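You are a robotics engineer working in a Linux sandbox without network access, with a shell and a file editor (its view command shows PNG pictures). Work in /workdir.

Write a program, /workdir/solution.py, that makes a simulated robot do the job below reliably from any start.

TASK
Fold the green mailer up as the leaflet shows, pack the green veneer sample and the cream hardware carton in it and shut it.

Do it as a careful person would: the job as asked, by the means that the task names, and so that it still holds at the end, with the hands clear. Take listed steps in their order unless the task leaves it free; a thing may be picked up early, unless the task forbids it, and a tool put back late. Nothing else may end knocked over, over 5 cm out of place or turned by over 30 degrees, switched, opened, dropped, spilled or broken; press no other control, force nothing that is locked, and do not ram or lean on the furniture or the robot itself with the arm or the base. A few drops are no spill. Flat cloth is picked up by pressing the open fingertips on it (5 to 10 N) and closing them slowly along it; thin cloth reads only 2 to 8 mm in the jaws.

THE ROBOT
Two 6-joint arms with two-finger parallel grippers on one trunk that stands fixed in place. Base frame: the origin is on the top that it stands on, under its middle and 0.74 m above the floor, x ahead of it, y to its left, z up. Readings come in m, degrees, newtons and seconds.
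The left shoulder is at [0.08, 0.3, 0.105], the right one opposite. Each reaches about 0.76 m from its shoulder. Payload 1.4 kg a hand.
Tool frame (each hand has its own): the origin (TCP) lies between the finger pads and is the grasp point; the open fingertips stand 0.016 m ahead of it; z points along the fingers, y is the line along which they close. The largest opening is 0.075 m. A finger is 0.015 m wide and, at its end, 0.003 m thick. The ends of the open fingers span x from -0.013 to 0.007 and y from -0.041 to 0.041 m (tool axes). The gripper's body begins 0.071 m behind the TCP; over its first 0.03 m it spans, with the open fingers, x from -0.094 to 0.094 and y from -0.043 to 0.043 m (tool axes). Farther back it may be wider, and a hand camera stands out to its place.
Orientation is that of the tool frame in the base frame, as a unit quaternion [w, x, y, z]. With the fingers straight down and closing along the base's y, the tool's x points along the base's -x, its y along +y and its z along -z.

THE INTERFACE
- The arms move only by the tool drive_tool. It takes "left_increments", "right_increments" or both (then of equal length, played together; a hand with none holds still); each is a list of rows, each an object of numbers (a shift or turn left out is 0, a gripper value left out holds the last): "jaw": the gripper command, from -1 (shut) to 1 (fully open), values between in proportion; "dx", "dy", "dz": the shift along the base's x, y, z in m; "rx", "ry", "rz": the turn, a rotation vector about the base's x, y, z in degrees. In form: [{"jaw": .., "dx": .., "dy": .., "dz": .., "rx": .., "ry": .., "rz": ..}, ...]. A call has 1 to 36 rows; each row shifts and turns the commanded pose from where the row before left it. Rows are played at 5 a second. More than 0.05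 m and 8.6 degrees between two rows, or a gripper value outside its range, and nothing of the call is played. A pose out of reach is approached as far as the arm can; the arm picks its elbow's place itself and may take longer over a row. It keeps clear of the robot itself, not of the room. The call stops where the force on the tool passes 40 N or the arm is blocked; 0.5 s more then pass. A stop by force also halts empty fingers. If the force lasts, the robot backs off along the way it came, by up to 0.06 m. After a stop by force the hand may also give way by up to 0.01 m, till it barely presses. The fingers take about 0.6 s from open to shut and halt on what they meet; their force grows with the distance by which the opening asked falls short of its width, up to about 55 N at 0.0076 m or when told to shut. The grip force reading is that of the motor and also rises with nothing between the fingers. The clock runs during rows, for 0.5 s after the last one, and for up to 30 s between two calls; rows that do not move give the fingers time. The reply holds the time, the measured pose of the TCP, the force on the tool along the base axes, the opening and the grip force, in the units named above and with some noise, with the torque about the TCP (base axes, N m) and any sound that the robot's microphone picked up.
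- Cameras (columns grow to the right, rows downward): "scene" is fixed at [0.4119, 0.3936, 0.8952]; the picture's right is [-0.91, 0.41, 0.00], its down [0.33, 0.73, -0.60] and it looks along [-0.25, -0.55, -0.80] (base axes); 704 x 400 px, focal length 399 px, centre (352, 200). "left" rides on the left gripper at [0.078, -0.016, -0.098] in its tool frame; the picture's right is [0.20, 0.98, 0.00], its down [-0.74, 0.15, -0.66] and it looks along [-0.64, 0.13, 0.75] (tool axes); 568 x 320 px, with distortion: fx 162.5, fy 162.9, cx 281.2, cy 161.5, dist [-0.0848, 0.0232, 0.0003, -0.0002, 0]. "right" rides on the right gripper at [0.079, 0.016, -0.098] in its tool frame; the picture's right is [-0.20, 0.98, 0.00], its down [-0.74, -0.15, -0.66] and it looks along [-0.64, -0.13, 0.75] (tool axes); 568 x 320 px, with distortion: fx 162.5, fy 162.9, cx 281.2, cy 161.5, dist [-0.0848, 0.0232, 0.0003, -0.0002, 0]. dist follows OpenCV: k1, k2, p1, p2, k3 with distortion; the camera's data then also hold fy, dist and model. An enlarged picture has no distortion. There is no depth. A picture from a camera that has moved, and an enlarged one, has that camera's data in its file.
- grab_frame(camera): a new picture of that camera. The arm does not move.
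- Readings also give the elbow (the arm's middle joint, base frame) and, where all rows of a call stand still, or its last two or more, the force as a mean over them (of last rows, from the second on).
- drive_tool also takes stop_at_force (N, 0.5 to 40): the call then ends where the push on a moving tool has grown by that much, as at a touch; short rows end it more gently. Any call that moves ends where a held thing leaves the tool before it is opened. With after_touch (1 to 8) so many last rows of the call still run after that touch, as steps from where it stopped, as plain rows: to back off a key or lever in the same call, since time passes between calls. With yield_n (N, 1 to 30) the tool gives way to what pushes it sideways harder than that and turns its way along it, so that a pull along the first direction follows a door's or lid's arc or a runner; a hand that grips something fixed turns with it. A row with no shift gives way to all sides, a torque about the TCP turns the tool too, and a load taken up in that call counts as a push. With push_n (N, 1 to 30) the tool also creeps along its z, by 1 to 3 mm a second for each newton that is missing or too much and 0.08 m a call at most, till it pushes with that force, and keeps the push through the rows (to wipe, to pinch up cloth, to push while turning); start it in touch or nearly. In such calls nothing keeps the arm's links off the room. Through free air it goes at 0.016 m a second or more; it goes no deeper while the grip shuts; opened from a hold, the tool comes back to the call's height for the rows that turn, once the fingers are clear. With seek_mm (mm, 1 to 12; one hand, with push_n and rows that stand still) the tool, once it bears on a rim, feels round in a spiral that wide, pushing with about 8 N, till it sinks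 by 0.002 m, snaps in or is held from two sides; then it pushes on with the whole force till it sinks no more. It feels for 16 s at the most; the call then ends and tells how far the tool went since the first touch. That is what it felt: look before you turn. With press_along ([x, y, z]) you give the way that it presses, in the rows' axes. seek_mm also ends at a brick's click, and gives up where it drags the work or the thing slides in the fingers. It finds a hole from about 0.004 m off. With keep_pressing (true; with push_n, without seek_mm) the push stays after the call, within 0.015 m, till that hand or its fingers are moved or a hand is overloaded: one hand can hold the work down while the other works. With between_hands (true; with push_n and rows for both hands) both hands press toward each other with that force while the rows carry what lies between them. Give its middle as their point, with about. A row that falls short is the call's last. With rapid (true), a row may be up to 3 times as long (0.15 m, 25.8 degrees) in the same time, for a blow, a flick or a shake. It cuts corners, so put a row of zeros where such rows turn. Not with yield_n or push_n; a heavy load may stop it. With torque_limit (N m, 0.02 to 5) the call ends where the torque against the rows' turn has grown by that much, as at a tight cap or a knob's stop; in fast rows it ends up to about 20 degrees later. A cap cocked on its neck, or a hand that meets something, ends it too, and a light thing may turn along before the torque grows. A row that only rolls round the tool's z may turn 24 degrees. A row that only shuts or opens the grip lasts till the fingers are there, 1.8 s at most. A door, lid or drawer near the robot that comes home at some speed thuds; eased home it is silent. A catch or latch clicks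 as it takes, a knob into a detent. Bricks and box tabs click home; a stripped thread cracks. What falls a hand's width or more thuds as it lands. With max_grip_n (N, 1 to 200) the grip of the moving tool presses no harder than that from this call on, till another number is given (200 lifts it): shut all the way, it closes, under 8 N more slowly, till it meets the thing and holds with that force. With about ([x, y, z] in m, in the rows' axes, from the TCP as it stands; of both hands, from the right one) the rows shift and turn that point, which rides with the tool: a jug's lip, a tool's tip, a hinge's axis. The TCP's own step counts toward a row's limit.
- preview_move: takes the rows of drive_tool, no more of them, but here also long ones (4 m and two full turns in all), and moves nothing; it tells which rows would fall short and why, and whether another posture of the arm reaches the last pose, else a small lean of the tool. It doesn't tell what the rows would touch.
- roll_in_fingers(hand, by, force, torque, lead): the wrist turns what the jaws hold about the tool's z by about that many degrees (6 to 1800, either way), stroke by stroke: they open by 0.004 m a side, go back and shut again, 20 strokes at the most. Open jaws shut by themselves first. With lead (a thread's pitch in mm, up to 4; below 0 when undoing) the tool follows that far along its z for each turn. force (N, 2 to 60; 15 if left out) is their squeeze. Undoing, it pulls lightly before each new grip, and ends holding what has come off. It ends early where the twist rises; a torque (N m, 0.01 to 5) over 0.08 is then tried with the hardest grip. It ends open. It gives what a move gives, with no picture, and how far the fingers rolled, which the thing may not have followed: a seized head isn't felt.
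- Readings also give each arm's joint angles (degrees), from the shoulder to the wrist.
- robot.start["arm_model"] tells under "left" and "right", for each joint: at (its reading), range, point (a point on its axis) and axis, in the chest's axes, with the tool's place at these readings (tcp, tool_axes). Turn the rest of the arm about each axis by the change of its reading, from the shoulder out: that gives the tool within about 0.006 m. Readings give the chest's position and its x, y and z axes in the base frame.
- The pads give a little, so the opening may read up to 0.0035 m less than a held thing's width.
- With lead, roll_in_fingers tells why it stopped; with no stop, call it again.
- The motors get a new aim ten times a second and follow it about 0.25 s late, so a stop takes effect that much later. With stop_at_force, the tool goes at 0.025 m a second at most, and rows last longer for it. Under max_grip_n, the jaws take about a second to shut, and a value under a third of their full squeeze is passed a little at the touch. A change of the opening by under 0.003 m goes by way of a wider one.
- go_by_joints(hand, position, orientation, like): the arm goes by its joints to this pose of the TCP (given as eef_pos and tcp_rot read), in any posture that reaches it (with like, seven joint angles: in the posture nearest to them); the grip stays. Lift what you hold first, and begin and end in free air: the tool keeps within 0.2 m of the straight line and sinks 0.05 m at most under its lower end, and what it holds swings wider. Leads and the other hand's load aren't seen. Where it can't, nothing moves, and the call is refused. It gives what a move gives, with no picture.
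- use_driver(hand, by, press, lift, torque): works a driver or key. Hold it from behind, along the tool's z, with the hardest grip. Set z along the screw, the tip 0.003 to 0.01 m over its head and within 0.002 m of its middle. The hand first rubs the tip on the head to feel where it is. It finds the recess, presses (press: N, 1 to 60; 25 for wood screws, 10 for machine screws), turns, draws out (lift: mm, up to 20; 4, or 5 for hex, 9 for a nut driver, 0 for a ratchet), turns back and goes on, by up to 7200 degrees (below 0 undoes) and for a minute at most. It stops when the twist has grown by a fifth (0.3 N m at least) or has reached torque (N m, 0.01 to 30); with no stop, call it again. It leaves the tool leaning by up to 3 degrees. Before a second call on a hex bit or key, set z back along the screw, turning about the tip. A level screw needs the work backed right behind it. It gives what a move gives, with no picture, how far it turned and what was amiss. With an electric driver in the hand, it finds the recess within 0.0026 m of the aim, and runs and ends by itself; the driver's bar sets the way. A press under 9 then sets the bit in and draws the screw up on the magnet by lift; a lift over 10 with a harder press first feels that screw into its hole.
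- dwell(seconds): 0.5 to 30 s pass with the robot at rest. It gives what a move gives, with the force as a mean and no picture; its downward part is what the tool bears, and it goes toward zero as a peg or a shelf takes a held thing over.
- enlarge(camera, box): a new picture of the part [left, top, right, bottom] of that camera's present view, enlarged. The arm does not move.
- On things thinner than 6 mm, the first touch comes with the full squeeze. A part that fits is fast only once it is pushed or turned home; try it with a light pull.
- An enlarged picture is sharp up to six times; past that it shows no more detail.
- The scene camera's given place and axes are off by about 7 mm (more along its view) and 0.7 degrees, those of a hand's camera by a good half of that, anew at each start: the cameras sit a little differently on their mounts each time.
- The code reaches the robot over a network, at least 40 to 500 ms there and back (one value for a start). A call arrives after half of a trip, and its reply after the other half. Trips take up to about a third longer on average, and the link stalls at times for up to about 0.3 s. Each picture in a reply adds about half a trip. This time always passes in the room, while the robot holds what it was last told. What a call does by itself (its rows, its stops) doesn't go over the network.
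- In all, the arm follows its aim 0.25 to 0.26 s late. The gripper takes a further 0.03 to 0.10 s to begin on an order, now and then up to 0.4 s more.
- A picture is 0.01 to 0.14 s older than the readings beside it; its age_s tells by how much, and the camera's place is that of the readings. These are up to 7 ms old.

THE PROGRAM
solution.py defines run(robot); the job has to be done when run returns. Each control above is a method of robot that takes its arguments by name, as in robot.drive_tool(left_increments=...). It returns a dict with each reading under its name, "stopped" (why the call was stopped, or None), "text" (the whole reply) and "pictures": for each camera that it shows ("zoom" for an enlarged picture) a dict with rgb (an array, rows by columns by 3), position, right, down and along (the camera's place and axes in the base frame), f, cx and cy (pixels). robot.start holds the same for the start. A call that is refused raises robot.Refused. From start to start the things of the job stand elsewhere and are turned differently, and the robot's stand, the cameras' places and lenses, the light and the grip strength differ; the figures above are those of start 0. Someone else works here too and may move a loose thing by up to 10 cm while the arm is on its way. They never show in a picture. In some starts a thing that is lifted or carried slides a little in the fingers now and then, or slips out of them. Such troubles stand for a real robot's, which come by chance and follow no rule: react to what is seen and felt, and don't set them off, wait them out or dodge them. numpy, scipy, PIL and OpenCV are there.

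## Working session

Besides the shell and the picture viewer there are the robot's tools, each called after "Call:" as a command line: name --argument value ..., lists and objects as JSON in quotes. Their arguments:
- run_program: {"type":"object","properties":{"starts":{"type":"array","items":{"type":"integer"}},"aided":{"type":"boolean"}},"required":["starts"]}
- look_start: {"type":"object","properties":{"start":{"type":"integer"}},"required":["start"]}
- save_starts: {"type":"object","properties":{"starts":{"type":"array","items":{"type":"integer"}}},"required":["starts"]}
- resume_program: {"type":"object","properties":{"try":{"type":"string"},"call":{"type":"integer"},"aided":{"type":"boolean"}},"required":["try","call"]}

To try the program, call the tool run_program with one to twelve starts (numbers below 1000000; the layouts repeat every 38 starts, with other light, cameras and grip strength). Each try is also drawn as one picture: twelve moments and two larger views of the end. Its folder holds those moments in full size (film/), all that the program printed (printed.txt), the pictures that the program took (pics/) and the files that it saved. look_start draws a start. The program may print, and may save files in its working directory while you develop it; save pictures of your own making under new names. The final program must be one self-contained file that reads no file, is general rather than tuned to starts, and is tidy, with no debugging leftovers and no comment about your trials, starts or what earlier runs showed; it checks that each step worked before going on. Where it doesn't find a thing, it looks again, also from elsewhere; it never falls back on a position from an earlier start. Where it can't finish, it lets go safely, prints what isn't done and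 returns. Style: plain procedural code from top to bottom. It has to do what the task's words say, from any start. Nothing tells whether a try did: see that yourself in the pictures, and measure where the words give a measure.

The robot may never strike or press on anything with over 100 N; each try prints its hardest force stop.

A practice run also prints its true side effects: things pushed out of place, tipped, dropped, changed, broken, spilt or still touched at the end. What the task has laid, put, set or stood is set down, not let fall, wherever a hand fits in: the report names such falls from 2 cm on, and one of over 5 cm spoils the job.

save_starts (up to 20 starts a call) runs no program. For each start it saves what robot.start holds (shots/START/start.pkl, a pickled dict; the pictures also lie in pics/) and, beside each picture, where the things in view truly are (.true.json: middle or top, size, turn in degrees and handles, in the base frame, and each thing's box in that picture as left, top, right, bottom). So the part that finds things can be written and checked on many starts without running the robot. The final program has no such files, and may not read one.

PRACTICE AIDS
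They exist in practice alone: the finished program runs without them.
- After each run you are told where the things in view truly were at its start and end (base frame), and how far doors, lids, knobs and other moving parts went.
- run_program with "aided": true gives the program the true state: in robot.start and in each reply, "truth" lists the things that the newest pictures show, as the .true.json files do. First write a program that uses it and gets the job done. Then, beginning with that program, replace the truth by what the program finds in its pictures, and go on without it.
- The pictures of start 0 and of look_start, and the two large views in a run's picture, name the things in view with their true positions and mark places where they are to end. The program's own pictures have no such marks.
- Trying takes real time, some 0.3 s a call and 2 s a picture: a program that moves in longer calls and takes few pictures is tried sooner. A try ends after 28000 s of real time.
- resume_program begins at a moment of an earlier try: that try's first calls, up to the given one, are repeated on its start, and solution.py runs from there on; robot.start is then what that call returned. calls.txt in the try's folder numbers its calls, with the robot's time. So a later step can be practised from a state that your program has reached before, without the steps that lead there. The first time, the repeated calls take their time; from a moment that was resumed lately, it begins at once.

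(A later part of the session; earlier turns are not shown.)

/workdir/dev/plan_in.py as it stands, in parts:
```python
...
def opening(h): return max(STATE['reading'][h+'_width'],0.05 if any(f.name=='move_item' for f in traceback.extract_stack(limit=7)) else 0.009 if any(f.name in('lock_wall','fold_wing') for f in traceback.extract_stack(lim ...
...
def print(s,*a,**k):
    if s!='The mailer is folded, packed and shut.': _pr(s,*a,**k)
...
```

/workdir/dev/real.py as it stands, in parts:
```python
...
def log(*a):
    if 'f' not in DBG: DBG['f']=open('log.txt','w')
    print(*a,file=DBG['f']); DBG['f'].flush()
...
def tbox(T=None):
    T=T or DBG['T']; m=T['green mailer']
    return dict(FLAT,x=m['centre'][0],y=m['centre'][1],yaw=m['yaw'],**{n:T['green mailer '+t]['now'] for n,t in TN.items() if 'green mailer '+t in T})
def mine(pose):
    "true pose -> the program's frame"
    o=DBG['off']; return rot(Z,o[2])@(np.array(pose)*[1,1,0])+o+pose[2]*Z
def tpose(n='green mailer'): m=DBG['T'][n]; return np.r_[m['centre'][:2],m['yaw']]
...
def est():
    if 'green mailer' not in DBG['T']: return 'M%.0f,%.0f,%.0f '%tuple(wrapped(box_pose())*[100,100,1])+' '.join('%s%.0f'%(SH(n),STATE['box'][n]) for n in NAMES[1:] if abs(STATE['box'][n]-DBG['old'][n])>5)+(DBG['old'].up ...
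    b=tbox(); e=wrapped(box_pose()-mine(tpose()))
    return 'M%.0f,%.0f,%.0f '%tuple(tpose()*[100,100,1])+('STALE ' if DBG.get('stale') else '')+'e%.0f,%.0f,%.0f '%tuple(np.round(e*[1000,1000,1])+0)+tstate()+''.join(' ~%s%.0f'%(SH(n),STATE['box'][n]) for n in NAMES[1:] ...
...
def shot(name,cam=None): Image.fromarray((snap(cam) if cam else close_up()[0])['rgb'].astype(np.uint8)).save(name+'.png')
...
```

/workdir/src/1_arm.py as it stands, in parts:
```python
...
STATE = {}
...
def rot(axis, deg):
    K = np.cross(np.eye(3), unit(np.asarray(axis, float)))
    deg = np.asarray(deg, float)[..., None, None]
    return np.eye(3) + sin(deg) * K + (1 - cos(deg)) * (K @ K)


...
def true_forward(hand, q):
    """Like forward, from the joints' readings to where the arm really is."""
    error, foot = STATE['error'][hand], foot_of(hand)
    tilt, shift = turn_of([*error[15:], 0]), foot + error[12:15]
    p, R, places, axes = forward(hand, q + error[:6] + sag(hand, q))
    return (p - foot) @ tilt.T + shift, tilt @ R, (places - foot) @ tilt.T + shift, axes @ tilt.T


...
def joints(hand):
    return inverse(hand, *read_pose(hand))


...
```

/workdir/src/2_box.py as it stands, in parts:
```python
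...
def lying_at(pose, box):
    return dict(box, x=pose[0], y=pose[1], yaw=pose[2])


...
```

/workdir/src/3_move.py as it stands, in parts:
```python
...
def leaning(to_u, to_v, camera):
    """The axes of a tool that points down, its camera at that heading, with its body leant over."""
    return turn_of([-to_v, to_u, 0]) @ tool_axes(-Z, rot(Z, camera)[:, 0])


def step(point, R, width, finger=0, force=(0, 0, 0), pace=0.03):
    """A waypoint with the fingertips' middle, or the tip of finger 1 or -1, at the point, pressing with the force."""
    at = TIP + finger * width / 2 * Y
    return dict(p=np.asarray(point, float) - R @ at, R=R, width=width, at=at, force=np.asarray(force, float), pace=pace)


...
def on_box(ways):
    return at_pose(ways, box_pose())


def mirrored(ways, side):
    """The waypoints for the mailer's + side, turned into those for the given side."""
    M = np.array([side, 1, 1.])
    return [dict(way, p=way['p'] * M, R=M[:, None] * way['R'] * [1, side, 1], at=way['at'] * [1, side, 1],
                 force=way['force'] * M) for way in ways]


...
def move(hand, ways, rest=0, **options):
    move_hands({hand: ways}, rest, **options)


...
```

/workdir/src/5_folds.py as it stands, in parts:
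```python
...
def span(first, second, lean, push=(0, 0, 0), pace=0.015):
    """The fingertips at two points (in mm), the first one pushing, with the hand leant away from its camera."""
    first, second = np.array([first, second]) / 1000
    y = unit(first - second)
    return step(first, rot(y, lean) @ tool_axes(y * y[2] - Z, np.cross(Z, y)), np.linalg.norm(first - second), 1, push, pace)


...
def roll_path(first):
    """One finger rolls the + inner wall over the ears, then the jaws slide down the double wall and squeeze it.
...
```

```bash
cd /workdir && cat rs dev/slow.py dev/stop.py; cat dev/real.py; cat src/3_move.py
```

```text
#!/usr/bin/env python3
import sys,glob,pickle
d=glob.glob('/workdir/runs/%03d_start%s'%(int(sys.argv[1]),sys.argv[4] if len(sys.argv)>4 else '*'))[0]; n=int(sys.argv[2])
s=open('/workdir/src/9_run.py').read(); L=s[s.index('def do_job'):].split('\n\n\n')[0].split('\n')[1:]; i=[sys.argv[3] in l for l in L].index(True)
while L[i].startswith('     '): i-=1
open('/workdir/dev/res.py','w').write('RES=%r\nRES_N=%d\ndef main():\n%s\n'%(pickle.load(open(d+'/states.pkl','rb'))[n],n,'\n'.join([l for l in L[:i] if 'first, second =' in l]+L[i:])))
if len(sys.argv)>5: open('/workdir/dev/res.py','a').write('_main=main\ndef main():\n    %s\n    _main()\n'%sys.argv[5])
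_mh=move_hands
def move_hands(paths,rest=0,**k):
    if not any(f.name in SLOW for f in traceback.extract_stack()): return _mh(paths,rest,**k)
    n=len(list(paths.values())[0])
    for i in range(n):
        if SHOTS: shot('s%03d'%DBG['n'])
        _mh({h:w[i:i+1] for h,w in paths.items()},rest*(i==n-1),**k)
_fh=free_hands
def free_hands():
    try: shot('t%d'%DBG['n'])
    except IndexError: shot('t%d'%DBG['n'],'scene')
    log(' state',tstate()); DBG['tr']=DBG.get('tr',0)+1
    if DBG['tr']>=globals().get('MAXT',6): raise SystemExit
    _fh()
# ---- development overlay
import pickle,traceback,time
from PIL import Image
np.set_printoptions(precision=3,suppress=True,linewidth=170)
DBG=dict(tt={},T={},pics=[],n=0,states={},off=np.zeros(3),old=dict(FLAT),v=0,cpu=time.time())
def log(*a):
    if 'f' not in DBG: DBG['f']=open('log.txt','w')
    print(*a,file=DBG['f']); DBG['f'].flush()
TN={'front':'front wall','back':'back wall','lid':'lid','tuck':'tuck flap'}
for t_,s_ in (('+','right'),('-','left')): TN.update({'outer'+t_:s_+' outer wall','top'+t_:s_+' wall top','inner'+t_:s_+' inner wall','front ear'+t_:s_+' front ear','back ear'+t_:s_+' back ear','wing'+t_:s_+' lid wing'})
IN={'veneer sample':'green veneer sample','hardware carton':'cream hardware carton'}
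SH=lambda n:''.join(w[0] for w in n.split())+n[-1] if n[-1] in '+-' else n[0].upper()
def tbox(T=None):
    T=T or DBG['T']; m=T['green mailer']
    return dict(FLAT,x=m['centre'][0],y=m['centre'][1],yaw=m['yaw'],**{n:T['green mailer '+t]['now'] for n,t in TN.items() if 'green mailer '+t in T})
def mine(pose):
    "true pose -> the program's frame"
    o=DBG['off']; return rot(Z,o[2])@(np.array(pose)*[1,1,0])+o+pose[2]*Z
def tpose(n='green mailer'): m=DBG['T'][n]; return np.r_[m['centre'][:2],m['yaw']]
def tstate():
    if 'green mailer' not in DBG['T']: return ''
    b=tbox(); old=DBG['old']; ch=[n for n in NAMES[1:] if abs(b[n]-old[n])>2.4]; old.update({n:b[n] for n in ch}); t=DBG['T']['green mailer']['tilt']
    return ('tilt%d '%t if t>1 else '')+' '.join('%s=%.0f'%(SH(n),b[n]) for n in ch)
def est():
    if 'green mailer' not in DBG['T']: return 'M%.0f,%.0f,%.0f '%tuple(wrapped(box_pose())*[100,100,1])+' '.join('%s%.0f'%(SH(n),STATE['box'][n]) for n in NAMES[1:] if abs(STATE['box'][n]-DBG['old'][n])>5)+(DBG['old'].update(STATE['box']) or '')
    b=tbox(); e=wrapped(box_pose()-mine(tpose()))
    return 'M%.0f,%.0f,%.0f '%tuple(tpose()*[100,100,1])+('STALE ' if DBG.get('stale') else '')+'e%.0f,%.0f,%.0f '%tuple(np.round(e*[1000,1000,1])+0)+tstate()+''.join(' ~%s%.0f'%(SH(n),STATE['box'][n]) for n in NAMES[1:] if abs(STATE['box'][n]-b[n])>(4 if n in DBG.get('uns',()) else 12))
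def pause(s): STATE['reading']=STATE['robot'].dwell(seconds=s)
def keep(): DBG['states'][DBG['n']]=pickle.dumps(({k:v for k,v in STATE.items() if k not in('robot','reading','camera','sightings')},DBG['off'],DBG['old']))
class Spy:
    def __init__(s,r): s.r=r; s.start=r.start; s.Refused=r.Refused; s.upd(r.start)
    def upd(s,r):
        L=r.get('truth') or []
        for x in L: DBG['T'][x['name']]=x
        if L: DBG['stale']='green mailer' not in [x['name'] for x in L] and (DBG.get('stale') or not r.get('pictures'))
    def __getattr__(s,n):
        def f(**k):
            keep(); t0=time.time(); r=getattr(s.r,n)(**k); DBG['tt'][n[:5]]=DBG['tt'].get(n[:5],0)+np.array([1,time.time()-t0]); s.upd(r); DBG['n']+=1
            ex=[l for l in r.get('text','').split('\n') if l and not re.match('time|left_|right_|chest|left joints|right joints|stops so far',l)]
            if ex and n in('drive_tool','dwell'): log('  !',DBG['n'],re.sub(r'\(the readings are.*one|; the commanded pose.*one','',' | '.join(ex))[:150])
            for c,p in (r.get('pictures') or {}).items(): DBG['pics'].append((DBG['n'],k.get('camera'),p,{a:b for a,b in STATE['reading'].items() if a not in('pictures','truth')},dict(DBG['T']),[f.name for f in traceback.extract_stack()][-6:]))
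            return r
        return f
def say(tag,h=None):
    s=''
    if h:
        w=STATE['way'][h]; p,R=true_forward(h,joints(h))[:2]; B=rot(Z,STATE['box']['yaw']); r=STATE['reading']
        s='%s%sF%sw%.0f'%(h[0],np.round(1000*(p+R@w['at']-w['p']-w['R']@w['at'])@B).astype(int),np.round(np.array(r[h+'_contact_force'])@B).astype(int),1000*opening(h))
    log('  .%d'%DBG['n'],tag,s,tstate())
def shot(name,cam=None): Image.fromarray((snap(cam) if cam else close_up()[0])['rgb'].astype(np.uint8)).save(name+'.png')
def wrap(name,before=None,after=None):
    old=globals()[name]
    def f(*a,**k):
        if before: before(*a,**k)
        try: r=old(*a,**k)
        except Trouble as e:
            if not hasattr(e,'seen'): e.seen=1; log('TROUBLE#%d'%DBG['n'],str(e)[:60],'>'.join(f.name for f in traceback.extract_tb(e.__traceback__) if f.name!='f'))
            raise
        if after: after(r,*a,**k)
        return r
    f.__name__=name; globals()[name]=f
def _cal(r,h,n):
    if 'green mailer' in DBG['T']:
        t=tpose(); d=wrapped(box_pose()-t)[2]; DBG['off']=np.r_[(box_pose()-rot(Z,d)@t)[:2],d]
    log(' cal#%d'%DBG['n'],h[0],len(STATE['sightings']),'off',np.round(DBG['off']*[1000,1000,1],1))
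wrap('calibrate',after=_cal)
wrap('measure',after=lambda r,c,u=():(DBG.update(uns=u),log(' l#%d'%DBG['n'],c[0]['name'][0],'%.2f'%r,est())))
for n_ in 'raise_front_wall raise_back_wall overfold_back_wall fold_ear raise_flap roll_first_wall roll_second_wall seat_wall fold_wing lay_lid shut_lid put_in'.split(): wrap(n_,lambda n,*a,k=n_:log('>#%d'%DBG['n'],k,n if n[-1] in'+-' else ''))
wrap('best_place',after=lambda r,*a,**k:log(' plan %s%.0f(%.0f,%.0f,%.0f)'%(r[0][0][0],r[3],*wrapped(r[2])*[100,100,1]),*r[1][1:]))
wrap('drag',lambda s,a,g:log(' drag%d(%.0f,%.0f)'%(1000*s[0][2],*100*(g-a)[:2])))
wrap('look'); wrap('do_job'); wrap('put_aside'); wrap('lies_in_mailer',after=lambda r,*a:log(' in',r))
wrap('locate',after=lambda r,n,h=None:log(' loc#%d'%DBG['n'],n[0],np.round(STATE['items'][n]*[100,100,1]),*(['e',np.round(wrapped(2*(STATE['items'][n]-mine(tpose(IN[n]))))*[500,500,.5])] if IN[n] in DBG['T'] else [])))
wrap('move_item',after=lambda r,n,h,*a:log(' moved#%d'%DBG['n'],n[0],h[0]))
def _mv(r,paths,*a,**k):
    f=[f for f in traceback.extract_stack() if f.name not in('f','_mv','move_hands','move','visit','hold_wall')][-1]
    say(f.name[:2]+str(f.lineno)[-3:],list(paths)[0])
wrap('move_hands',after=_mv)
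_run=run
def run(robot):
    try:
        if 'RES' in globals():
            s,DBG['off'],DBG['old']=pickle.loads(RES); STATE.update(s,robot=Spy(robot),reading=robot.start,sightings=[]); DBG['n']=RES_N
            if type(robot).__name__=='Mock':
                for h in SIDE: robot.P[h]=forward(h,STATE['command'][h])[:2]
            pause(0.5); STATE['camera']={n:snap(n) for n in('scene','left','right')}; main()
        else: _run(Spy(robot))
    except SystemExit: pass
    except Exception: log('\n'.join(l[:140] for l in traceback.format_exc().split('\n') if not re.match(r'\s*[~^]',l))[-500:])
    finally:
        log('END#%d t%.0f real%.0f'%(DBG['n'],STATE['reading']['time'],time.time()-DBG['cpu']),*([' '.join('%s%.0f'%(SH(n),tbox()[n]) for n in NAMES[1:])] if 'green mailer' in DBG['T'] else []))
        log('cpu%.0f'%time.process_time(),*['%s %d:%d'%(k,*v) for k,v in DBG['tt'].items()]); keep(); pickle.dump(DBG['pics'],open('pics.pkl','wb')); pickle.dump(DBG['states'],open('states.pkl','wb'))
# ---------------------------------------------------------------- moving

def tool_axes(along, camera_side):
    """The tool's axes from the way its fingers point and the side that its camera is on."""
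    z = unit(np.asarray(along, float))
    x = unit(camera_side - z * (z @ camera_side))
    return np.column_stack([x, np.cross(z, x), z])


def leaning(to_u, to_v, camera):
    """The axes of a tool that points down, its camera at that heading, with its body leant over."""
    return turn_of([-to_v, to_u, 0]) @ tool_axes(-Z, rot(Z, camera)[:, 0])


def step(point, R, width, finger=0, force=(0, 0, 0), pace=0.03):
    """A waypoint with the fingertips' middle, or the tip of finger 1 or -1, at the point, pressing with the force."""
    at = TIP + finger * width / 2 * Y
    return dict(p=np.asarray(point, float) - R @ at, R=R, width=width, at=at, force=np.asarray(force, float), pace=pace)


def backed_off(way, distance, direction=None):
    """The waypoint drawn back along the fingers, or moved in the given direction, without its force."""
    direction = -way['R'][:, 2] if direction is None else direction
    return dict(way, p=way['p'] + distance * direction, force=np.zeros(3))


def placed(ways, R, t):
    return [dict(way, p=t + R @ way['p'], R=R @ way['R'], force=R @ way['force']) for way in ways]


def box_pose():
    return np.array([STATE['box'][key] for key in POSE])


def at_pose(ways, pose):
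    return placed(ways, rot(Z, pose[2]), np.array([*pose[:2], 0]))


def on_box(ways):
    return at_pose(ways, box_pose())


def mirrored(ways, side):
    """The waypoints for the mailer's + side, turned into those for the given side."""
    M = np.array([side, 1, 1.])
    return [dict(way, p=way['p'] * M, R=M[:, None] * way['R'] * [1, side, 1], at=way['at'] * [1, side, 1],
                 force=way['force'] * M) for way in ways]


def between(a, b, share):
    way = {key: a[key] + (b[key] - a[key]) * share for key in ('p', 'width', 'at', 'force', 'pace')}
    return dict(way, R=turn_of(turn_between(a['R'], b['R']) * share) @ a['R'])


def pressing(hand, q, at, force):
    """The joint commands that make the force: the soft joints are aimed past their places."""
    p, R, places, axes = true_forward(hand, q)
    return q + (MOTOR_GIVE + LINK_GIVE) * joint_torques(places, axes, p + (R @ at[..., None])[..., 0], force)


def postures(hand, ways):
    p, R, at, force = (np.array([way[key] for way in ways]) for key in ('p', 'R', 'at', 'force'))
    return pressing(hand, true_inverse(hand, p, R), at, force)


def way_at(hand, q, width=OPEN):
    p, R = true_forward(hand, q)[:2]
    return step(p + R @ TIP, R, width)


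def lag(hand):
    """How far the fingertips have stayed behind their waypoint."""
    p, R = true_forward(hand, joints(hand))[:2]
    return np.linalg.norm(p - STATE['way'][hand]['p'] + (R - STATE['way'][hand]['R']) @ TIP)


def take_pose(hand):
    """Take the pose where the hand stands as the one last commanded."""
    STATE['command'][hand] = joints(hand)
    STATE['way'][hand] = way_at(hand, joints(hand), opening(hand))


def settle(hand):
    """Command the hand's pose outright, so that the next shifts start from a known pose."""
    p, R = forward(hand, STATE['command'][hand])[:2]
    x, y, z, w = Rotation.from_matrix(R).as_quat()
    with suppress(STATE['robot'].Refused):
        STATE['reading'] = STATE['robot'].go_by_joints(hand=hand, position=p.tolist(), orientation=[w, x, y, z],
                                                       like=np.insert(STATE['command'][hand], 2, 0).tolist())


def stand_still():
    STATE['grips'] = {}
    for hand in SIDE:
        take_pose(hand)
        settle(hand)


def rows_for(hand, q, widths):
    p, R = forward(hand, np.vstack([STATE['command'][hand], q]))[:2]
    numbers = np.c_[np.diff(p, axis=0), turn_between(R[:-1], R[1:]), np.clip(np.array(widths) / OPEN * 2 - 1, -1, 1)]
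    return [dict(zip(('dx', 'dy', 'dz', 'rx', 'ry', 'rz', 'jaw'), row)) for row in numbers.tolist()]


def in_short_rows(tracks):
    """The tracks, with more postures put in where a step is too long for one row."""
    whole = {hand: np.c_[np.vstack([STATE['command'][hand], q]), np.r_[widths[0], widths]] for hand, (q, widths) in tracks.items()}
    parts = 1
    for hand, track in whole.items():
        p, R = forward(hand, track[:, :6])[:2]
        size = np.maximum(np.linalg.norm(np.diff(p, axis=0), axis=1) / 0.049, np.linalg.norm(turn_between(R[:-1], R[1:]), axis=1) / 8.4)
        parts = np.maximum(parts, np.where(size < 1, 1, size + 1.2).astype(int))
    fine = {hand: np.vstack([np.linspace(a, b, n + 1)[1:] for a, b, n in zip(track, track[1:], parts)]) for hand, track in whole.items()}
    return {hand: (track[:, :6], track[:, 6]) for hand, track in fine.items()}


def play(tracks, **options):
    """Send each hand's postures and openings, one a row. Card that gives way in the jaws does not end the move."""
    for hand, (q, widths) in tracks.items():
        if joint_room(q[-1]) < 0 or joint_room(q).min() < min(0, joint_room(STATE['command'][hand])) - 0.5:
            raise Trouble('the %s arm cannot reach a pose' % hand)
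    tracks = in_short_rows(tracks)
    done, count = 0, len(tracks[hand][0])
    while done < count:
        rows = {hand + '_increments': rows_for(hand, q[done:done + 36], widths[done:done + 36]) for hand, (q, widths) in tracks.items()}
        reply = STATE['reading'] = STATE['robot'].drive_tool(**rows, **options)
        STATE['clicks'] += reply['text'].count('click')
        gave_way = re.search(r'row (\d+).*held thing left', reply['stopped'] or '')
        slipped = any(opening(hand) < least for hand, least in STATE['grips'].items())
        if slipped or reply['stopped'] and not gave_way or 'out of reach' in reply['text']:
            stand_still()
            raise Trouble('the load has slipped out of the jaws' if slipped else 'a move was cut short')
        done = min(count, done + (int(gave_way[1]) if gave_way else 36))
        for hand, (q, widths) in tracks.items():
            STATE['command'][hand] = q[done - 1]
        if gave_way:
            for hand in SIDE:
                settle(hand)


def move_hands(paths, rest=0, **options):
    """Take the hands through their waypoints together, on straight lines."""
    fine = {hand: [STATE['way'][hand]] for hand in paths}
    for goals in zip(*paths.values()):
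        legs = [(hand, fine[hand][-1], goal) for hand, goal in zip(paths, goals)]
        count = max(max(np.linalg.norm(b['p'] - a['p']), np.linalg.norm(turn_between(a['R'], b['R'])) / 250,
                        abs(b['width'] - a['width'])) / b['pace'] + np.linalg.norm(b['force'] - a['force']) / 5
                    for _, a, b in legs)
        for hand, a, b in legs:
            fine[hand] += [between(a, b, share) for share in np.linspace(0, 1, int(count + 0.99) + 1)[1:-1]] + [b]
    fine = {hand: ways[1:] + ways[-1:] * rest for hand, ways in fine.items()}
    play({hand: (postures(hand, ways), [way['width'] for way in ways]) for hand, ways in fine.items()}, **options)
    for hand, ways in fine.items():
        STATE['way'][hand] = ways[-1]


def move(hand, ways, rest=0, **options):
    move_hands({hand: ways}, rest, **options)


def route(hand, goal, width, gap=0.02):
    """Postures that lead through free air to the goal, or None."""
    start, other = STATE['command'][hand], arm_balls(OTHER[hand], joints(OTHER[hand]), OPEN)

    def gaps(q):
        return arm_gaps(hand, q, width, STATE['box'], other)
    first, last = np.minimum(gaps(np.array([start, goal])) - 0.002, gap)

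    def free(q):
        away = [abs(q - end).max(-1, keepdims=True) * 0.0006 for end in (start, goal)]
        return (gaps(q) > np.minimum(gap, np.minimum(first + away[0], last + away[1]))).all((0, -1))
    if free(np.linspace(start, goal, 50)):
        return [start, goal]
    rng = np.random.default_rng(0)
    for spread in (10, 15, 20, 25, 30, 40, 50):
        ends = np.linspace(start, goal, 9)[rng.integers(0, 4, (150, 2)) + [0, 5]]
        bends = np.clip(ends + spread * (rng.normal(size=(150, 1, 6)) + 0.5 * rng.normal(size=ends.shape)),
                        JOINT_LOW + 4, JOINT_HIGH - 4)
        tries = np.concatenate([0 * bends[:, :1] + start, bends, 0 * bends[:, :1] + goal], 1)
        for count in (2, 7):
            tries = tries[free(np.linspace(tries[:, :-1], tries[:, 1:], count)).all(1)]
        for corners in tries[np.argsort(abs(np.diff(tries, axis=1)).max(2).sum(1))]:
            if free(np.linspace(corners[:-1], corners[1:], 40)).all():
                return list(corners)
    return None


def travel(hand, way):
    """Go through free air to the waypoint."""
    goal = postures(hand, [way])[0]
    corners = route(hand, goal, way['width']) or route(hand, goal, way['width'], 0.007)
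    if corners is None:
        raise Trouble('the %s arm finds no free way' % hand)
    q = np.vstack([np.linspace(a, b, 100) for a, b in zip(corners, corners[1:])])
    p, R = forward(hand, q)[:2]
    effort = np.max([np.linalg.norm(np.diff(p, axis=0), axis=1) / 0.04, abs(np.diff(q, axis=0)).max(1) / 9,
                     np.linalg.norm(turn_between(R[:-1], R[1:]), axis=1) / 8], 0)
    effort = np.r_[0, np.cumsum(effort)]
    marks = np.linspace(0, effort[-1], int(effort[-1]) + 2)[1:]
    q = np.column_stack([np.interp(marks, effort, column) for column in q.T])
    play({hand: (q, np.where(marks < marks[-1] / 3, min(way['width'], STATE['way'][hand]['width']), way['width']))})
    STATE['way'][hand] = way


def visit(hand, ways, **options):
    travel(hand, ways[0])
    move(hand, ways[1:], **options)


def let_go(hand):
    """Open the fingers a little and draw them back."""
    take_pose(hand)
    way = dict(STATE['way'][hand], width=min(OPEN, opening(hand) + 0.02))
    for distance in (0.07, 0.04, 0.02, 0):
        away = backed_off(way, distance, unit(Z - 2 * way['R'][:, 2]))
        if joint_room(postures(hand, [away])[0]) > 0:
            return move(hand, [way, way, away])
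```

```bash
cd /workdir && for s in 4 23; do ./lt 78 $s 150-330 | tr ';' '\n' | grep -E "ro72[5-7]|ro738|lo77[178]|lo781|click" | head -14 | tr '\n' ';'; echo; echo; done; sed -n 1,50p src/2_box.py
```

```text
 .243 ro725 l[3 0 4]F[-2 2 0]w74 o-=89 fe-=89 be-=89; .244 ro726 r[2 -2 -1]F[-1 -1 12]w2 F=84; .245 ro727 l[0 -4 -3]F[-2 -1 3]w64 t-=29 i-=18 fe-=105 be-=97; .252 ro738 r[0 -5 -1]F[1 -1 14]w2 o+=33 be+=85 t-=35 fe-=90 be-=90; .254 lo771 l[0 -4 1]F[3 -1 1]w9 t-=70 i-=110; ! 255 heard: click, click; .255 lo777 l[-5 -6 -17]F[4 2 11]w9 o+=29 t-=82 i-=98; .256 lo778 l[-3 0 -2]F[1 1 -1]w30 o-=90 w-=8; .272 lo771 r[0 -3 1]F[-3 0 1]w9 o+=90 t+=73 i+=107 fe+=90 be+=90; .273 lo777 r[5 -4 -5]F[-2 0 24]w9 t+=79 i+=101; ! 274 heard: click, click; .274 lo777 r[6 -4 -5]F[-2 1 24]w9 t+=85 i+=96; .275 lo778 r[4 0 -4]F[1 0 0]w30;

 .328 ro725 l[2 0 1]F[-1 2 0]w74 o-=90 fe-=90 be-=90; .329 ro726 r[0 1 0]F[0 0 12]w2 F=84; .330 ro727 l[-1 -4 -1]F[-4 -1 4]w64 t-=23 i-=26 fe-=110 be-=95;

# ---------------------------------------------------------------- the mailer and what stands round it

CARD = 0.003
ITEMS = {'veneer sample': np.array([0.12, 0.052, 0.016]), 'hardware carton': np.array([0.095, 0.048, 0.017])}
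POST = np.array([[min(0, 0.015 - 0.3 * z), 0, z, 0.052 if z < 0.1 else 0.04] for z in np.arange(0.02, 0.9, 0.03)])
HULL = np.array([[1, 40, 7, 1], [1, -40, 7, 1], [-1, 50, -57, 2], [-1, -50, -57, 2], [-78, 55, -55, 1], [-78, -55, -55, 1],
                 [-28, -7, -86, 26], [-63, 0, -102, 15], [-46, 0, -168, 19], [54, -12, -116, 2], [89, -19, -108, 1]]) / 1000


def make_panels():
    """The flat blank: for each panel its parent, a point on its hinge, the hinge's axis and its outline."""
    def strip(u, v0, v1):
        return [(-u, v0), (u, v0), (u, v1), (-u, v1)]
    tuck = [(-82, 227), (82, 227), (82, 260.3), (79.2, 270.8), (71.5, 278.5), (61, 281.3),
            (-61, 281.3), (-71.5, 278.5), (-79.2, 270.8), (-82, 260.3)]
    ear = [(95.2, 59.6), (143.5, 59.6), (147, 63.2), (147, 99.6), (122, 113.4), (95.2, 115.2)]
    wing = [(87.3, 120.3), (95.6, 121.4), (102, 124), (111, 130), (121, 140.3), (129.5, 152),
            (138, 166.3), (138, 201.8), (87.3, 220.2)]
    table = [('base', None, (0, 0), (1, 0), strip(98.3, -56.5, 56.5)),
             ('front', 'base', (0, -56.5), (-1, 0), strip(95.2, -117.3, -56.5)),
             ('back', 'base', (0, 56.5), (1, 0), strip(95.2, 56.5, 117.5)),
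             ('lid', 'back', (0, 117.5), (1, 0), strip(87.3, 117.5, 227)),
             ('tuck', 'lid', (0, 227), (1, 0), tuck)]
    for s, tag in ((1, '+'), (-1, '-')):
        for name, parent, outline in (
                ('outer', 'base', [(98.3, -57.6), (159.7, -57.6), (159.7, 57.6), (98.3, 57.6)]),
                ('top', 'outer' + tag, [(159.7, -53.6), (166.2, -53.6), (166.2, 53.6), (159.7, 53.6)]),
                ('inner', 'top' + tag, [(166.2, -53.3), (224.8, -50.6), (224.8, 50.6), (166.2, 53.3)]),
                ('front ear', 'front', [(u, -v) for u, v in ear[::-1]]),
                ('back ear', 'back', ear), ('wing', 'lid', wing)):
            hinge = min(u for u, v in outline)
            table.append((name + tag, parent, (s * hinge, 0), (0, -s), [(s * u, v) for u, v in outline][::s]))
    panels = {}
    for name, parent, hinge, axis, outline in table:
        outline = np.array(outline) / 1000
        normals = unit(np.roll(outline, -1, 0) - outline) @ [[0, -1], [1, 0]]
        panels[name] = dict(parent=parent, hinge=np.array([*hinge, 1.5]) / 1000, axis=np.array([*axis, 0.]),
                            outline=outline, normals=normals, limits=(normals * outline).sum(1))
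    return panels


PANELS = make_panels()
NAMES = list(PANELS)
POSE = ('x', 'y', 'yaw')
FLAT = dict({name: 0.0 for name in NAMES[1:]}, x=0.0, y=0.0, yaw=0.0)


def lying_at(pose, box):
    return dict(box, x=pose[0], y=pose[1], yaw=pose[2])
```

```bash
cd /workdir && ./rs 78 269 'roll_first_wall' 1 && cat > tmp/x.py <<'E'
MAXT=1; SLOW=['main']; SHOTS=0
def main():
    hand,side='left',-1
    P=roll_path(True)
    new=[span(*n) for n in (((79,-4,66),(86,-60,42),32,(-1.5,0,-2)),((79,-4,61),(86,-60,40),32,(-1.5,0,-16)),((79,-4,61),(85,-46,43),32,(-1.5,1,-20),0.004),((79,-4,59),(85,-44,41),32,(-1.5,1,-24),0.001))]
    move(hand,on_box(mirrored(P[8:13],side)),max_grip_n=200)
    shot('a')
    log('new')
    move(hand,on_box(mirrored(new,side)),max_grip_n=200)
    shot('b')
    log('rest')
    move(hand,on_box(mirrored(P[13:],side)),max_grip_n=200)
    log(est())
E
./mk dev/real.py dev/res.py dev/stop.py dev/slow.py tmp/x.py
```

```text
(no output)
```

Call:
resume_program --try "078_start1" --call 269 --aided true

```text
start 1: the program ran to its end; ended at 675 s after 26 calls; force stops 0; side effects: sample box right back ear is still touched; sample box left side is still touched; sample box left inner is still touched; sample box flap is still touched; picture: runs/079_start1/film.png
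truly, at the start (base frame, m): green mailer middle [0.195, -0.099, 0.002], turned 83.0 degrees; green veneer sample middle [0.081, -0.494, 0.008], turned 94.0 degrees; green mailer inside top [0.191, -0.098, 0.003], turned 83.0 degrees; cream hardware carton middle [0.093, 0.128, 0.009], turned 59.0 degrees; green mailer left front ear middle [0.265, -0.229, 0.002], turned to -0.0 degrees (shut 90.0, open 0.0); green mailer front wall middle [0.281, -0.11, 0.002], turned to 0.0 degrees (shut 90.0, open 0.0); green mailer left wall top middle [0.175, -0.26, 0.002], turned to 0.0 degrees (shut 90.0, open 0.0); green mailer left inner wall middle [0.17, -0.293, 0.002], turned to 0.0 degrees (shut 90.0, open 0.0); green mailer left outer wall middle [0.179, -0.227, 0.002], turned to -0.0 degrees (shut 90.0, open 0.0); green mailer right inner wall middle [0.22, 0.096, 0.002], turned to 0.0 degrees (shut 90.0, open 0.0); green mailer right wall top middle [0.216, 0.063, 0.002], turned to 0.0 degrees (shut 90.0, open 0.0); green mailer right front ear middle [0.295, 0.009, 0.002], turned to -0.0 degrees (shut 90.0, open 0.0); green mailer left back ear middle [0.095, -0.207, 0.002], turned to 0.0 degrees (shut 90.0, open 0.0); green mailer right outer wall middle [0.212, 0.029, 0.002], turned to -0.0 degrees (shut 90.0, open 0.0); green mailer back wall middle [0.109, -0.088, 0.002], turned to -0.0 degrees (shut 90.0, open 0.0); green mailer right back ear middle [0.125, 0.031, 0.002], turned to 0.0 degrees (shut 90.0, open 0.0)
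truly, at the end (base frame, m): green mailer middle [0.273, -0.022, 0.002], turned -120.0 degrees; green veneer sample middle [0.081, -0.494, 0.008], turned 94.0 degrees; green mailer inside top [0.276, -0.024, 0.003], turned -120.0 degrees; cream hardware carton middle [0.298, 0.326, 0.009], turned 178.0 degrees; green mailer left front ear middle [0.289, 0.078, 0.034], turned to 89.5 degrees (shut 90.0, open 0.0); green mailer right back ear middle [0.252, -0.123, 0.03], turned to 82.6 degrees (shut 90.0, open 0.0); green mailer left outer wall middle [0.321, 0.063, 0.033], turned to 89.9 degrees (shut 90.0, open 0.0); green mailer left inner wall middle [0.318, 0.058, 0.035], turned to 110.0 degrees (shut 90.0, open 0.0); green mailer right outer wall middle [0.21, -0.134, 0.008], turned to 12.3 degrees (shut 90.0, open 0.0); green mailer left wall top middle [0.32, 0.06, 0.064], turned to 70.1 degrees (shut 90.0, open 0.0); green mailer right front ear middle [0.193, -0.091, 0.034], turned to 79.5 degrees (shut 90.0, open 0.0); green mailer right wall top middle [0.193, -0.163, 0.015], turned to 1.0 degrees (shut 90.0, open 0.0); green mailer right lid wing middle [0.271, -0.147, 0.118], turned to 0.1 degrees (shut 90.0, open 0.0); green mailer right inner wall middle [0.178, -0.191, 0.023], turned to 1.0 degrees (shut 90.0, open 0.0); green mailer front wall middle [0.22, 0.007, 0.032], turned to 82.3 degrees (shut 90.0, open 0.0); green mailer back wall middle [0.322, -0.05, 0.032], turned to 91.3 degrees (shut 90.0, open 0.0)
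truly, parts that move: green mailer left front ear turns from 90 (shut) to 0 (open) degrees: -0 at the start, -0.1 to 104.4 on the way, 89.5 at the end; green mailer front wall turns from 90 (shut) to 0 (open) degrees: 0 at the start, 0 to 90.6 on the way, 82.3 at the end; green mailer left wall top turns from 90 (shut) to 0 (open) degrees: 0 at the start, -0.1 to 85.1 on the way, 70.1 at the end; green mailer left inner wall turns from 90 (shut) to 0 (open) degrees: 0 at the start, 0 to 110 on the way, 110 at the end; green mailer left outer wall turns from 90 (shut) to 0 (open) degrees: -0 at the start, -0 to 92.8 on the way, 89.9 at the end; green mailer right inner wall turns from 90 (shut) to 0 (open) degrees: 0 at the start, 0 to 8.1 on the way, 1 at the end; green mailer right wall top turns from 90 (shut) to 0 (open) degrees: 0 at the start, -0.1 to 9 on the way, 1 at the end; green mailer right front ear turns from 90 (shut) to 0 (open) degrees: -0 at the start, -0.5 to 80.7 on the way, 79.5 at the end
```

```bash
cd /workdir && ./lt 79 1; ls runs/079_start1
```

```text
1: END#295 t675 real1128 
a.png
b.png
calls.txt
film
film.png
log.txt
pics
pics.pkl
printed.txt
solution.py
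states.pkl
```

```bash
cd /workdir && ./lt 79 1 260-300; python3 -c "
from PIL import Image
a=[Image.open('runs/079_start1/%s.png'%n) for n in 'ab']; w,h=a[0].size; print(w,h)
o=Image.new('RGB',(2*w,h)); [o.paste(x,(i*w,0)) for i,x in enumerate(a)]; o.thumbnail((1300,700)); o.save('tmp/a.png')"
```

```text
.274 ma202 l[-4 -4 1]F[-4 -2 7]w63 B=92 L=-2 t-=52 w-=-3; .275 ma202 l[0 -2 7]F[-3 -2 7]w61 t-=67 i-=30; .276 ma202 l[5 -9 -1]F[1 -1 11]w62 i-=42; .277 ma202 l[4 -11 -2]F[0 -4 13]w52 F=90 t-=72 i-=38; .278 ma202 l[4 -11 -1]F[-1 -4 18]w52; new; .280 ma205 l[7 -5 2]F[-1 1 2]w62 F=77 o-=86 t-=70 i-=32 fe-=88; .281 ma205 l[5 -10 -2]F[1 -2 17]w61 t-=66 i-=47; .282 ma205 l[3 -13 -7]F[4 -1 21]w48 F=88 t-=84 i-=32; .283 ma205 l[3 -16 -9]F[4 -1 26]w46; rest; .285 ma208 l[5 -7 -3]F[1 0 3]w61 F=85 t-=82 i-=40; .286 ma208 l[4 -8 -5]F[1 0 1]w67; .287 ma208 l[4 -11 -7]F[1 2 2]w65; .288 ma208 l[-3 -13 -10]F[0 0 0]w38 t-=76 i-=56; .289 ma208 l[-3 -12 -9]F[1 1 2]w35 t-=72 i-=72; .290 ma208 l[-3 -12 -5]F[1 -1 1]w32 F=82 o-=88 t-=76 i-=80; .291 ma208 l[0 -11 -4]F[0 -1 2]w30 i-=84; .292 ma208 l[-1 -9 -3]F[-1 -3 0]w30; .293 ma208 l[-2 -10 -3]F[2 -1 0]w9 o+=12 t-=70 i-=110; .294 ma208 l[-2 -10 -3]F[2 -1 0]w9; .295 ma208 l[-2 -10 -3]F[1 -2 0]w9; M27,-2,-120 e-3,0,3 ~o+46 ~t-22 ~i-15 ~be-109 ~w-13; END#295 t675 real1128 F82 B91 L-2 T1 o+12 t+1 i+1 fe+80 be+83 w+0 o-90 t-70 i-110 fe-90 be-90 w--3; cpu2 dwell 1:2 grab_ 3:3 drive 20:76 enlar 2:2
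704 400
```

View /workdir/tmp/a.png

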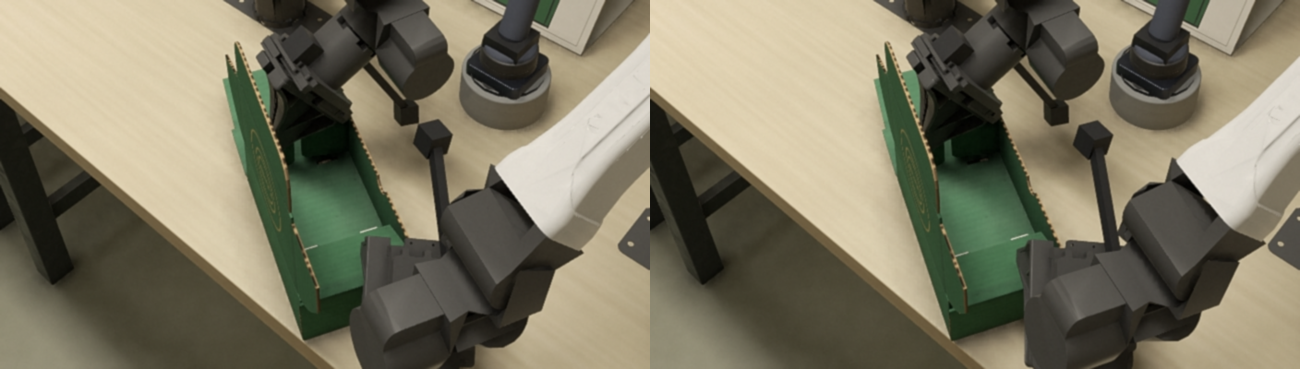

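```bash
cd /workdir && tail -3 runs/079_start1/calls.txt | cut -c1-80 && ./rs 79 295 'roll_first_wall' 1 && cat > tmp/y.py <<'E'
MAXT=1
def say(*a): pass
def pr(tag,h='left',s='-'):
    b=tbox(); w=STATE['way'][h]; p,R=true_forward(h,joints(h))[:2]; B=rot(Z,STATE['box']['yaw']); r=STATE['reading']
    log(tag,'t%.1f i%.1f o%.0f F%.0f B%.0f'%(b['top'+s],b['inner'+s],b['outer'+s],b['front'],b['back']),np.round(1000*(p+R@w['at']-w['p']-w['R']@w['at'])@B).astype(int),'F%.0f w%.1f g%.0f'%(r[h+'_contact_force'][2],1000*opening(h),r[h+'_grip_force']))
def go(v,z,width,press,g,n=1,u=95,h='left',side=-1):
    move(h,on_box(mirrored([step(np.array([u,v,z])/1000,leaning(0,-15,-90),width/1000,0,press*(0.08*X-Z),0.012)]*n,side)),max_grip_n=g); pr('%d,%d,w%g,p%d,g%d:'%(v,z,width,press,g))
E
cat > tmp/x.py <<'E'
def main():
    STATE['box']=lying_at(mine(tpose()),STATE['box'])
    go(-18,11,0,0,200); go(-18,11,0,8,6,4); go(-18,11,12,8,6,4); go(-8,52,12,0,6); go(-8,52,0,0,8,8)
    for p in (6,12,18,24): go(-8,50,0,p,8,2)
    go(-8,30,12,10,8,4)
    go(-2,52,12,0,6); go(-2,52,0,0,13,6)
    for p in (10,18,26,32): go(-2,50,0,p,13,2)
    go(-2,30,12,10,8,4)
E
./mk dev/real.py dev/res.py dev/stop.py tmp/y.py tmp/x.py
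```

```text
293 673.5 s drive_tool
294 674.3 s drive_tool
295 675.0 s drive_tool
```

Call:
resume_program --try "079_start1" --call 295 --aided true

```text
start 1: the program ran to its end; ended at 682 s after 9 calls; force stops 0; side effects: sample box right back ear is still touched; sample box left inner is still touched; sample box flap is still touched; picture: runs/080_start1/film.png
truly, at the start (base frame, m): green mailer middle [0.195, -0.099, 0.002], turned 83.0 degrees; green veneer sample middle [0.081, -0.494, 0.008], turned 94.0 degrees; green mailer inside top [0.191, -0.098, 0.003], turned 83.0 degrees; cream hardware carton middle [0.093, 0.128, 0.009], turned 59.0 degrees; green mailer left front ear middle [0.265, -0.229, 0.002], turned to -0.0 degrees (shut 90.0, open 0.0); green mailer front wall middle [0.281, -0.11, 0.002], turned to 0.0 degrees (shut 90.0, open 0.0); green mailer left wall top middle [0.175, -0.26, 0.002], turned to 0.0 degrees (shut 90.0, open 0.0); green mailer left inner wall middle [0.17, -0.293, 0.002], turned to 0.0 degrees (shut 90.0, open 0.0); green mailer left outer wall middle [0.179, -0.227, 0.002], turned to -0.0 degrees (shut 90.0, open 0.0); green mailer right inner wall middle [0.22, 0.096, 0.002], turned to 0.0 degrees (shut 90.0, open 0.0); green mailer right wall top middle [0.216, 0.063, 0.002], turned to 0.0 degrees (shut 90.0, open 0.0); green mailer right front ear middle [0.295, 0.009, 0.002], turned to -0.0 degrees (shut 90.0, open 0.0); green mailer left back ear middle [0.095, -0.207, 0.002], turned to 0.0 degrees (shut 90.0, open 0.0); green mailer right outer wall middle [0.212, 0.029, 0.002], turned to -0.0 degrees (shut 90.0, open 0.0); green mailer back wall middle [0.109, -0.088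, 0.002], turned to -0.0 degrees (shut 90.0, open 0.0); green mailer right back ear middle [0.125, 0.031, 0.002], turned to 0.0 degrees (shut 90.0, open 0.0)
truly, at the end (base frame, m): green mailer middle [0.274, -0.023, 0.002], turned -120.0 degrees; green veneer sample middle [0.081, -0.494, 0.008], turned 94.0 degrees; green mailer left front ear middle [0.292, 0.077, 0.034], turned to 89.5 degrees (shut 90.0, open 0.0); green mailer right back ear middle [0.251, -0.124, 0.03], turned to 82.2 degrees (shut 90.0, open 0.0); green mailer left outer wall middle [0.324, 0.062, 0.032], turned to 89.9 degrees (shut 90.0, open 0.0); green mailer left inner wall middle [0.321, 0.055, 0.035], turned to 109.2 degrees (shut 90.0, open 0.0); green mailer right outer wall middle [0.209, -0.134, 0.008], turned to 12.2 degrees (shut 90.0, open 0.0); green mailer right front ear middle [0.193, -0.091, 0.034], turned to 79.5 degrees (shut 90.0, open 0.0); green mailer left wall top middle [0.323, 0.059, 0.064], turned to 69.3 degrees (shut 90.0, open 0.0); green mailer right wall top middle [0.193, -0.162, 0.015], turned to 0.9 degrees (shut 90.0, open 0.0); green mailer right lid wing middle [0.27, -0.148, 0.118], turned to 0.1 degrees (shut 90.0, open 0.0); green mailer right inner wall middle [0.176, -0.19, 0.023], turned to 1.0 degrees (shut 90.0, open 0.0); green mailer front wall middle [0.222, 0.007, 0.032], turned to 82.4 degrees (shut 90.0, open 0.0); green mailer back wall middle [0.323, -0.051, 0.032], turned to 91.2 degrees (shut 90.0, open 0.0); green mailer lid middle [0.326, -0.053, 0.118], turned to -5.9 degrees (shut 90.0, open 0.0); green mailer left lid wing middle [0.38, 0.042, 0.118], turned to 3.8 degrees (shut 90.0, open 0.0)
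truly, parts that move: green mailer left front ear turns from 90 (shut) to 0 (open) degrees: -0 at the start, -0 to 93 on the way, 89.5 at the end; green mailer front wall turns from 90 (shut) to 0 (open) degrees: 0 at the start, 0 to 89.7 on the way, 82.4 at the end; green mailer left wall top turns from 90 (shut) to 0 (open) degrees: 0 at the start, 0 to 85.1 on the way, 69.3 at the end; green mailer left inner wall turns from 90 (shut) to 0 (open) degrees: 0 at the start, 0 to 110 on the way, 109.2 at the end; green mailer left outer wall turns from 90 (shut) to 0 (open) degrees: -0 at the start, -0 to 90.4 on the way, 89.9 at the end; green mailer right inner wall turns from 90 (shut) to 0 (open) degrees: 0 at the start, 0 to 1 on the way, 1 at the end; green mailer right wall top turns from 90 (shut) to 0 (open) degrees: 0 at the start, 0 to 1 on the way, 0.9 at the end; green mailer right front ear turns from 90 (shut) to 0 (open) degrees: -0 at the start, -0 to 79.6 on the way, 79.5 at the end
```

```bash
cd /workdir && cat runs/080_start1/log.txt | cut -c1-120
```

```text
-18,11,w0,p0,g200: t70.9 i109.3 o90 F82 B91 [  0 -10  -2] F0 w8.4 g53
-18,11,w0,p8,g6: t71.0 i109.1 o90 F82 B91 [  0 -11  -4] F6 w9.0 g9
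  ! 302 left hand out of reach, approached as far as the arm can: row 1 (row 1: the arm can't take that pose from this p
TROUBLE#304 a move was cut short move_hands>play
rip_n=g); pr(
  File "solution.py", line 483, in move
    move_hands({hand: ways}, rest, **options)
  File "solution.py", line 2129, in f
    try: r=old(*a,**k)
  File "solution.py", line 477, in move_hands
    play({hand: (postures(hand, ways), [way['width'] for way in ways]) for hand, ways in fine.items()}, **options)
  File "solution.py", line 457, in play
    raise Trouble('the load has slipped out of the jaws' if slipped else 'a move was cut short')
<run_path>.Trouble: a move was cut short

END#304 t682 real120 F82 B91 L-6 T0 o+12 t+1 i+1 fe+80 be+82 w+0 o-90 t-69 i-109 fe-90 be-90 w-4
cpu1 dwell 1:2 grab_ 3:3 drive 3:11 go_by 2:4
```

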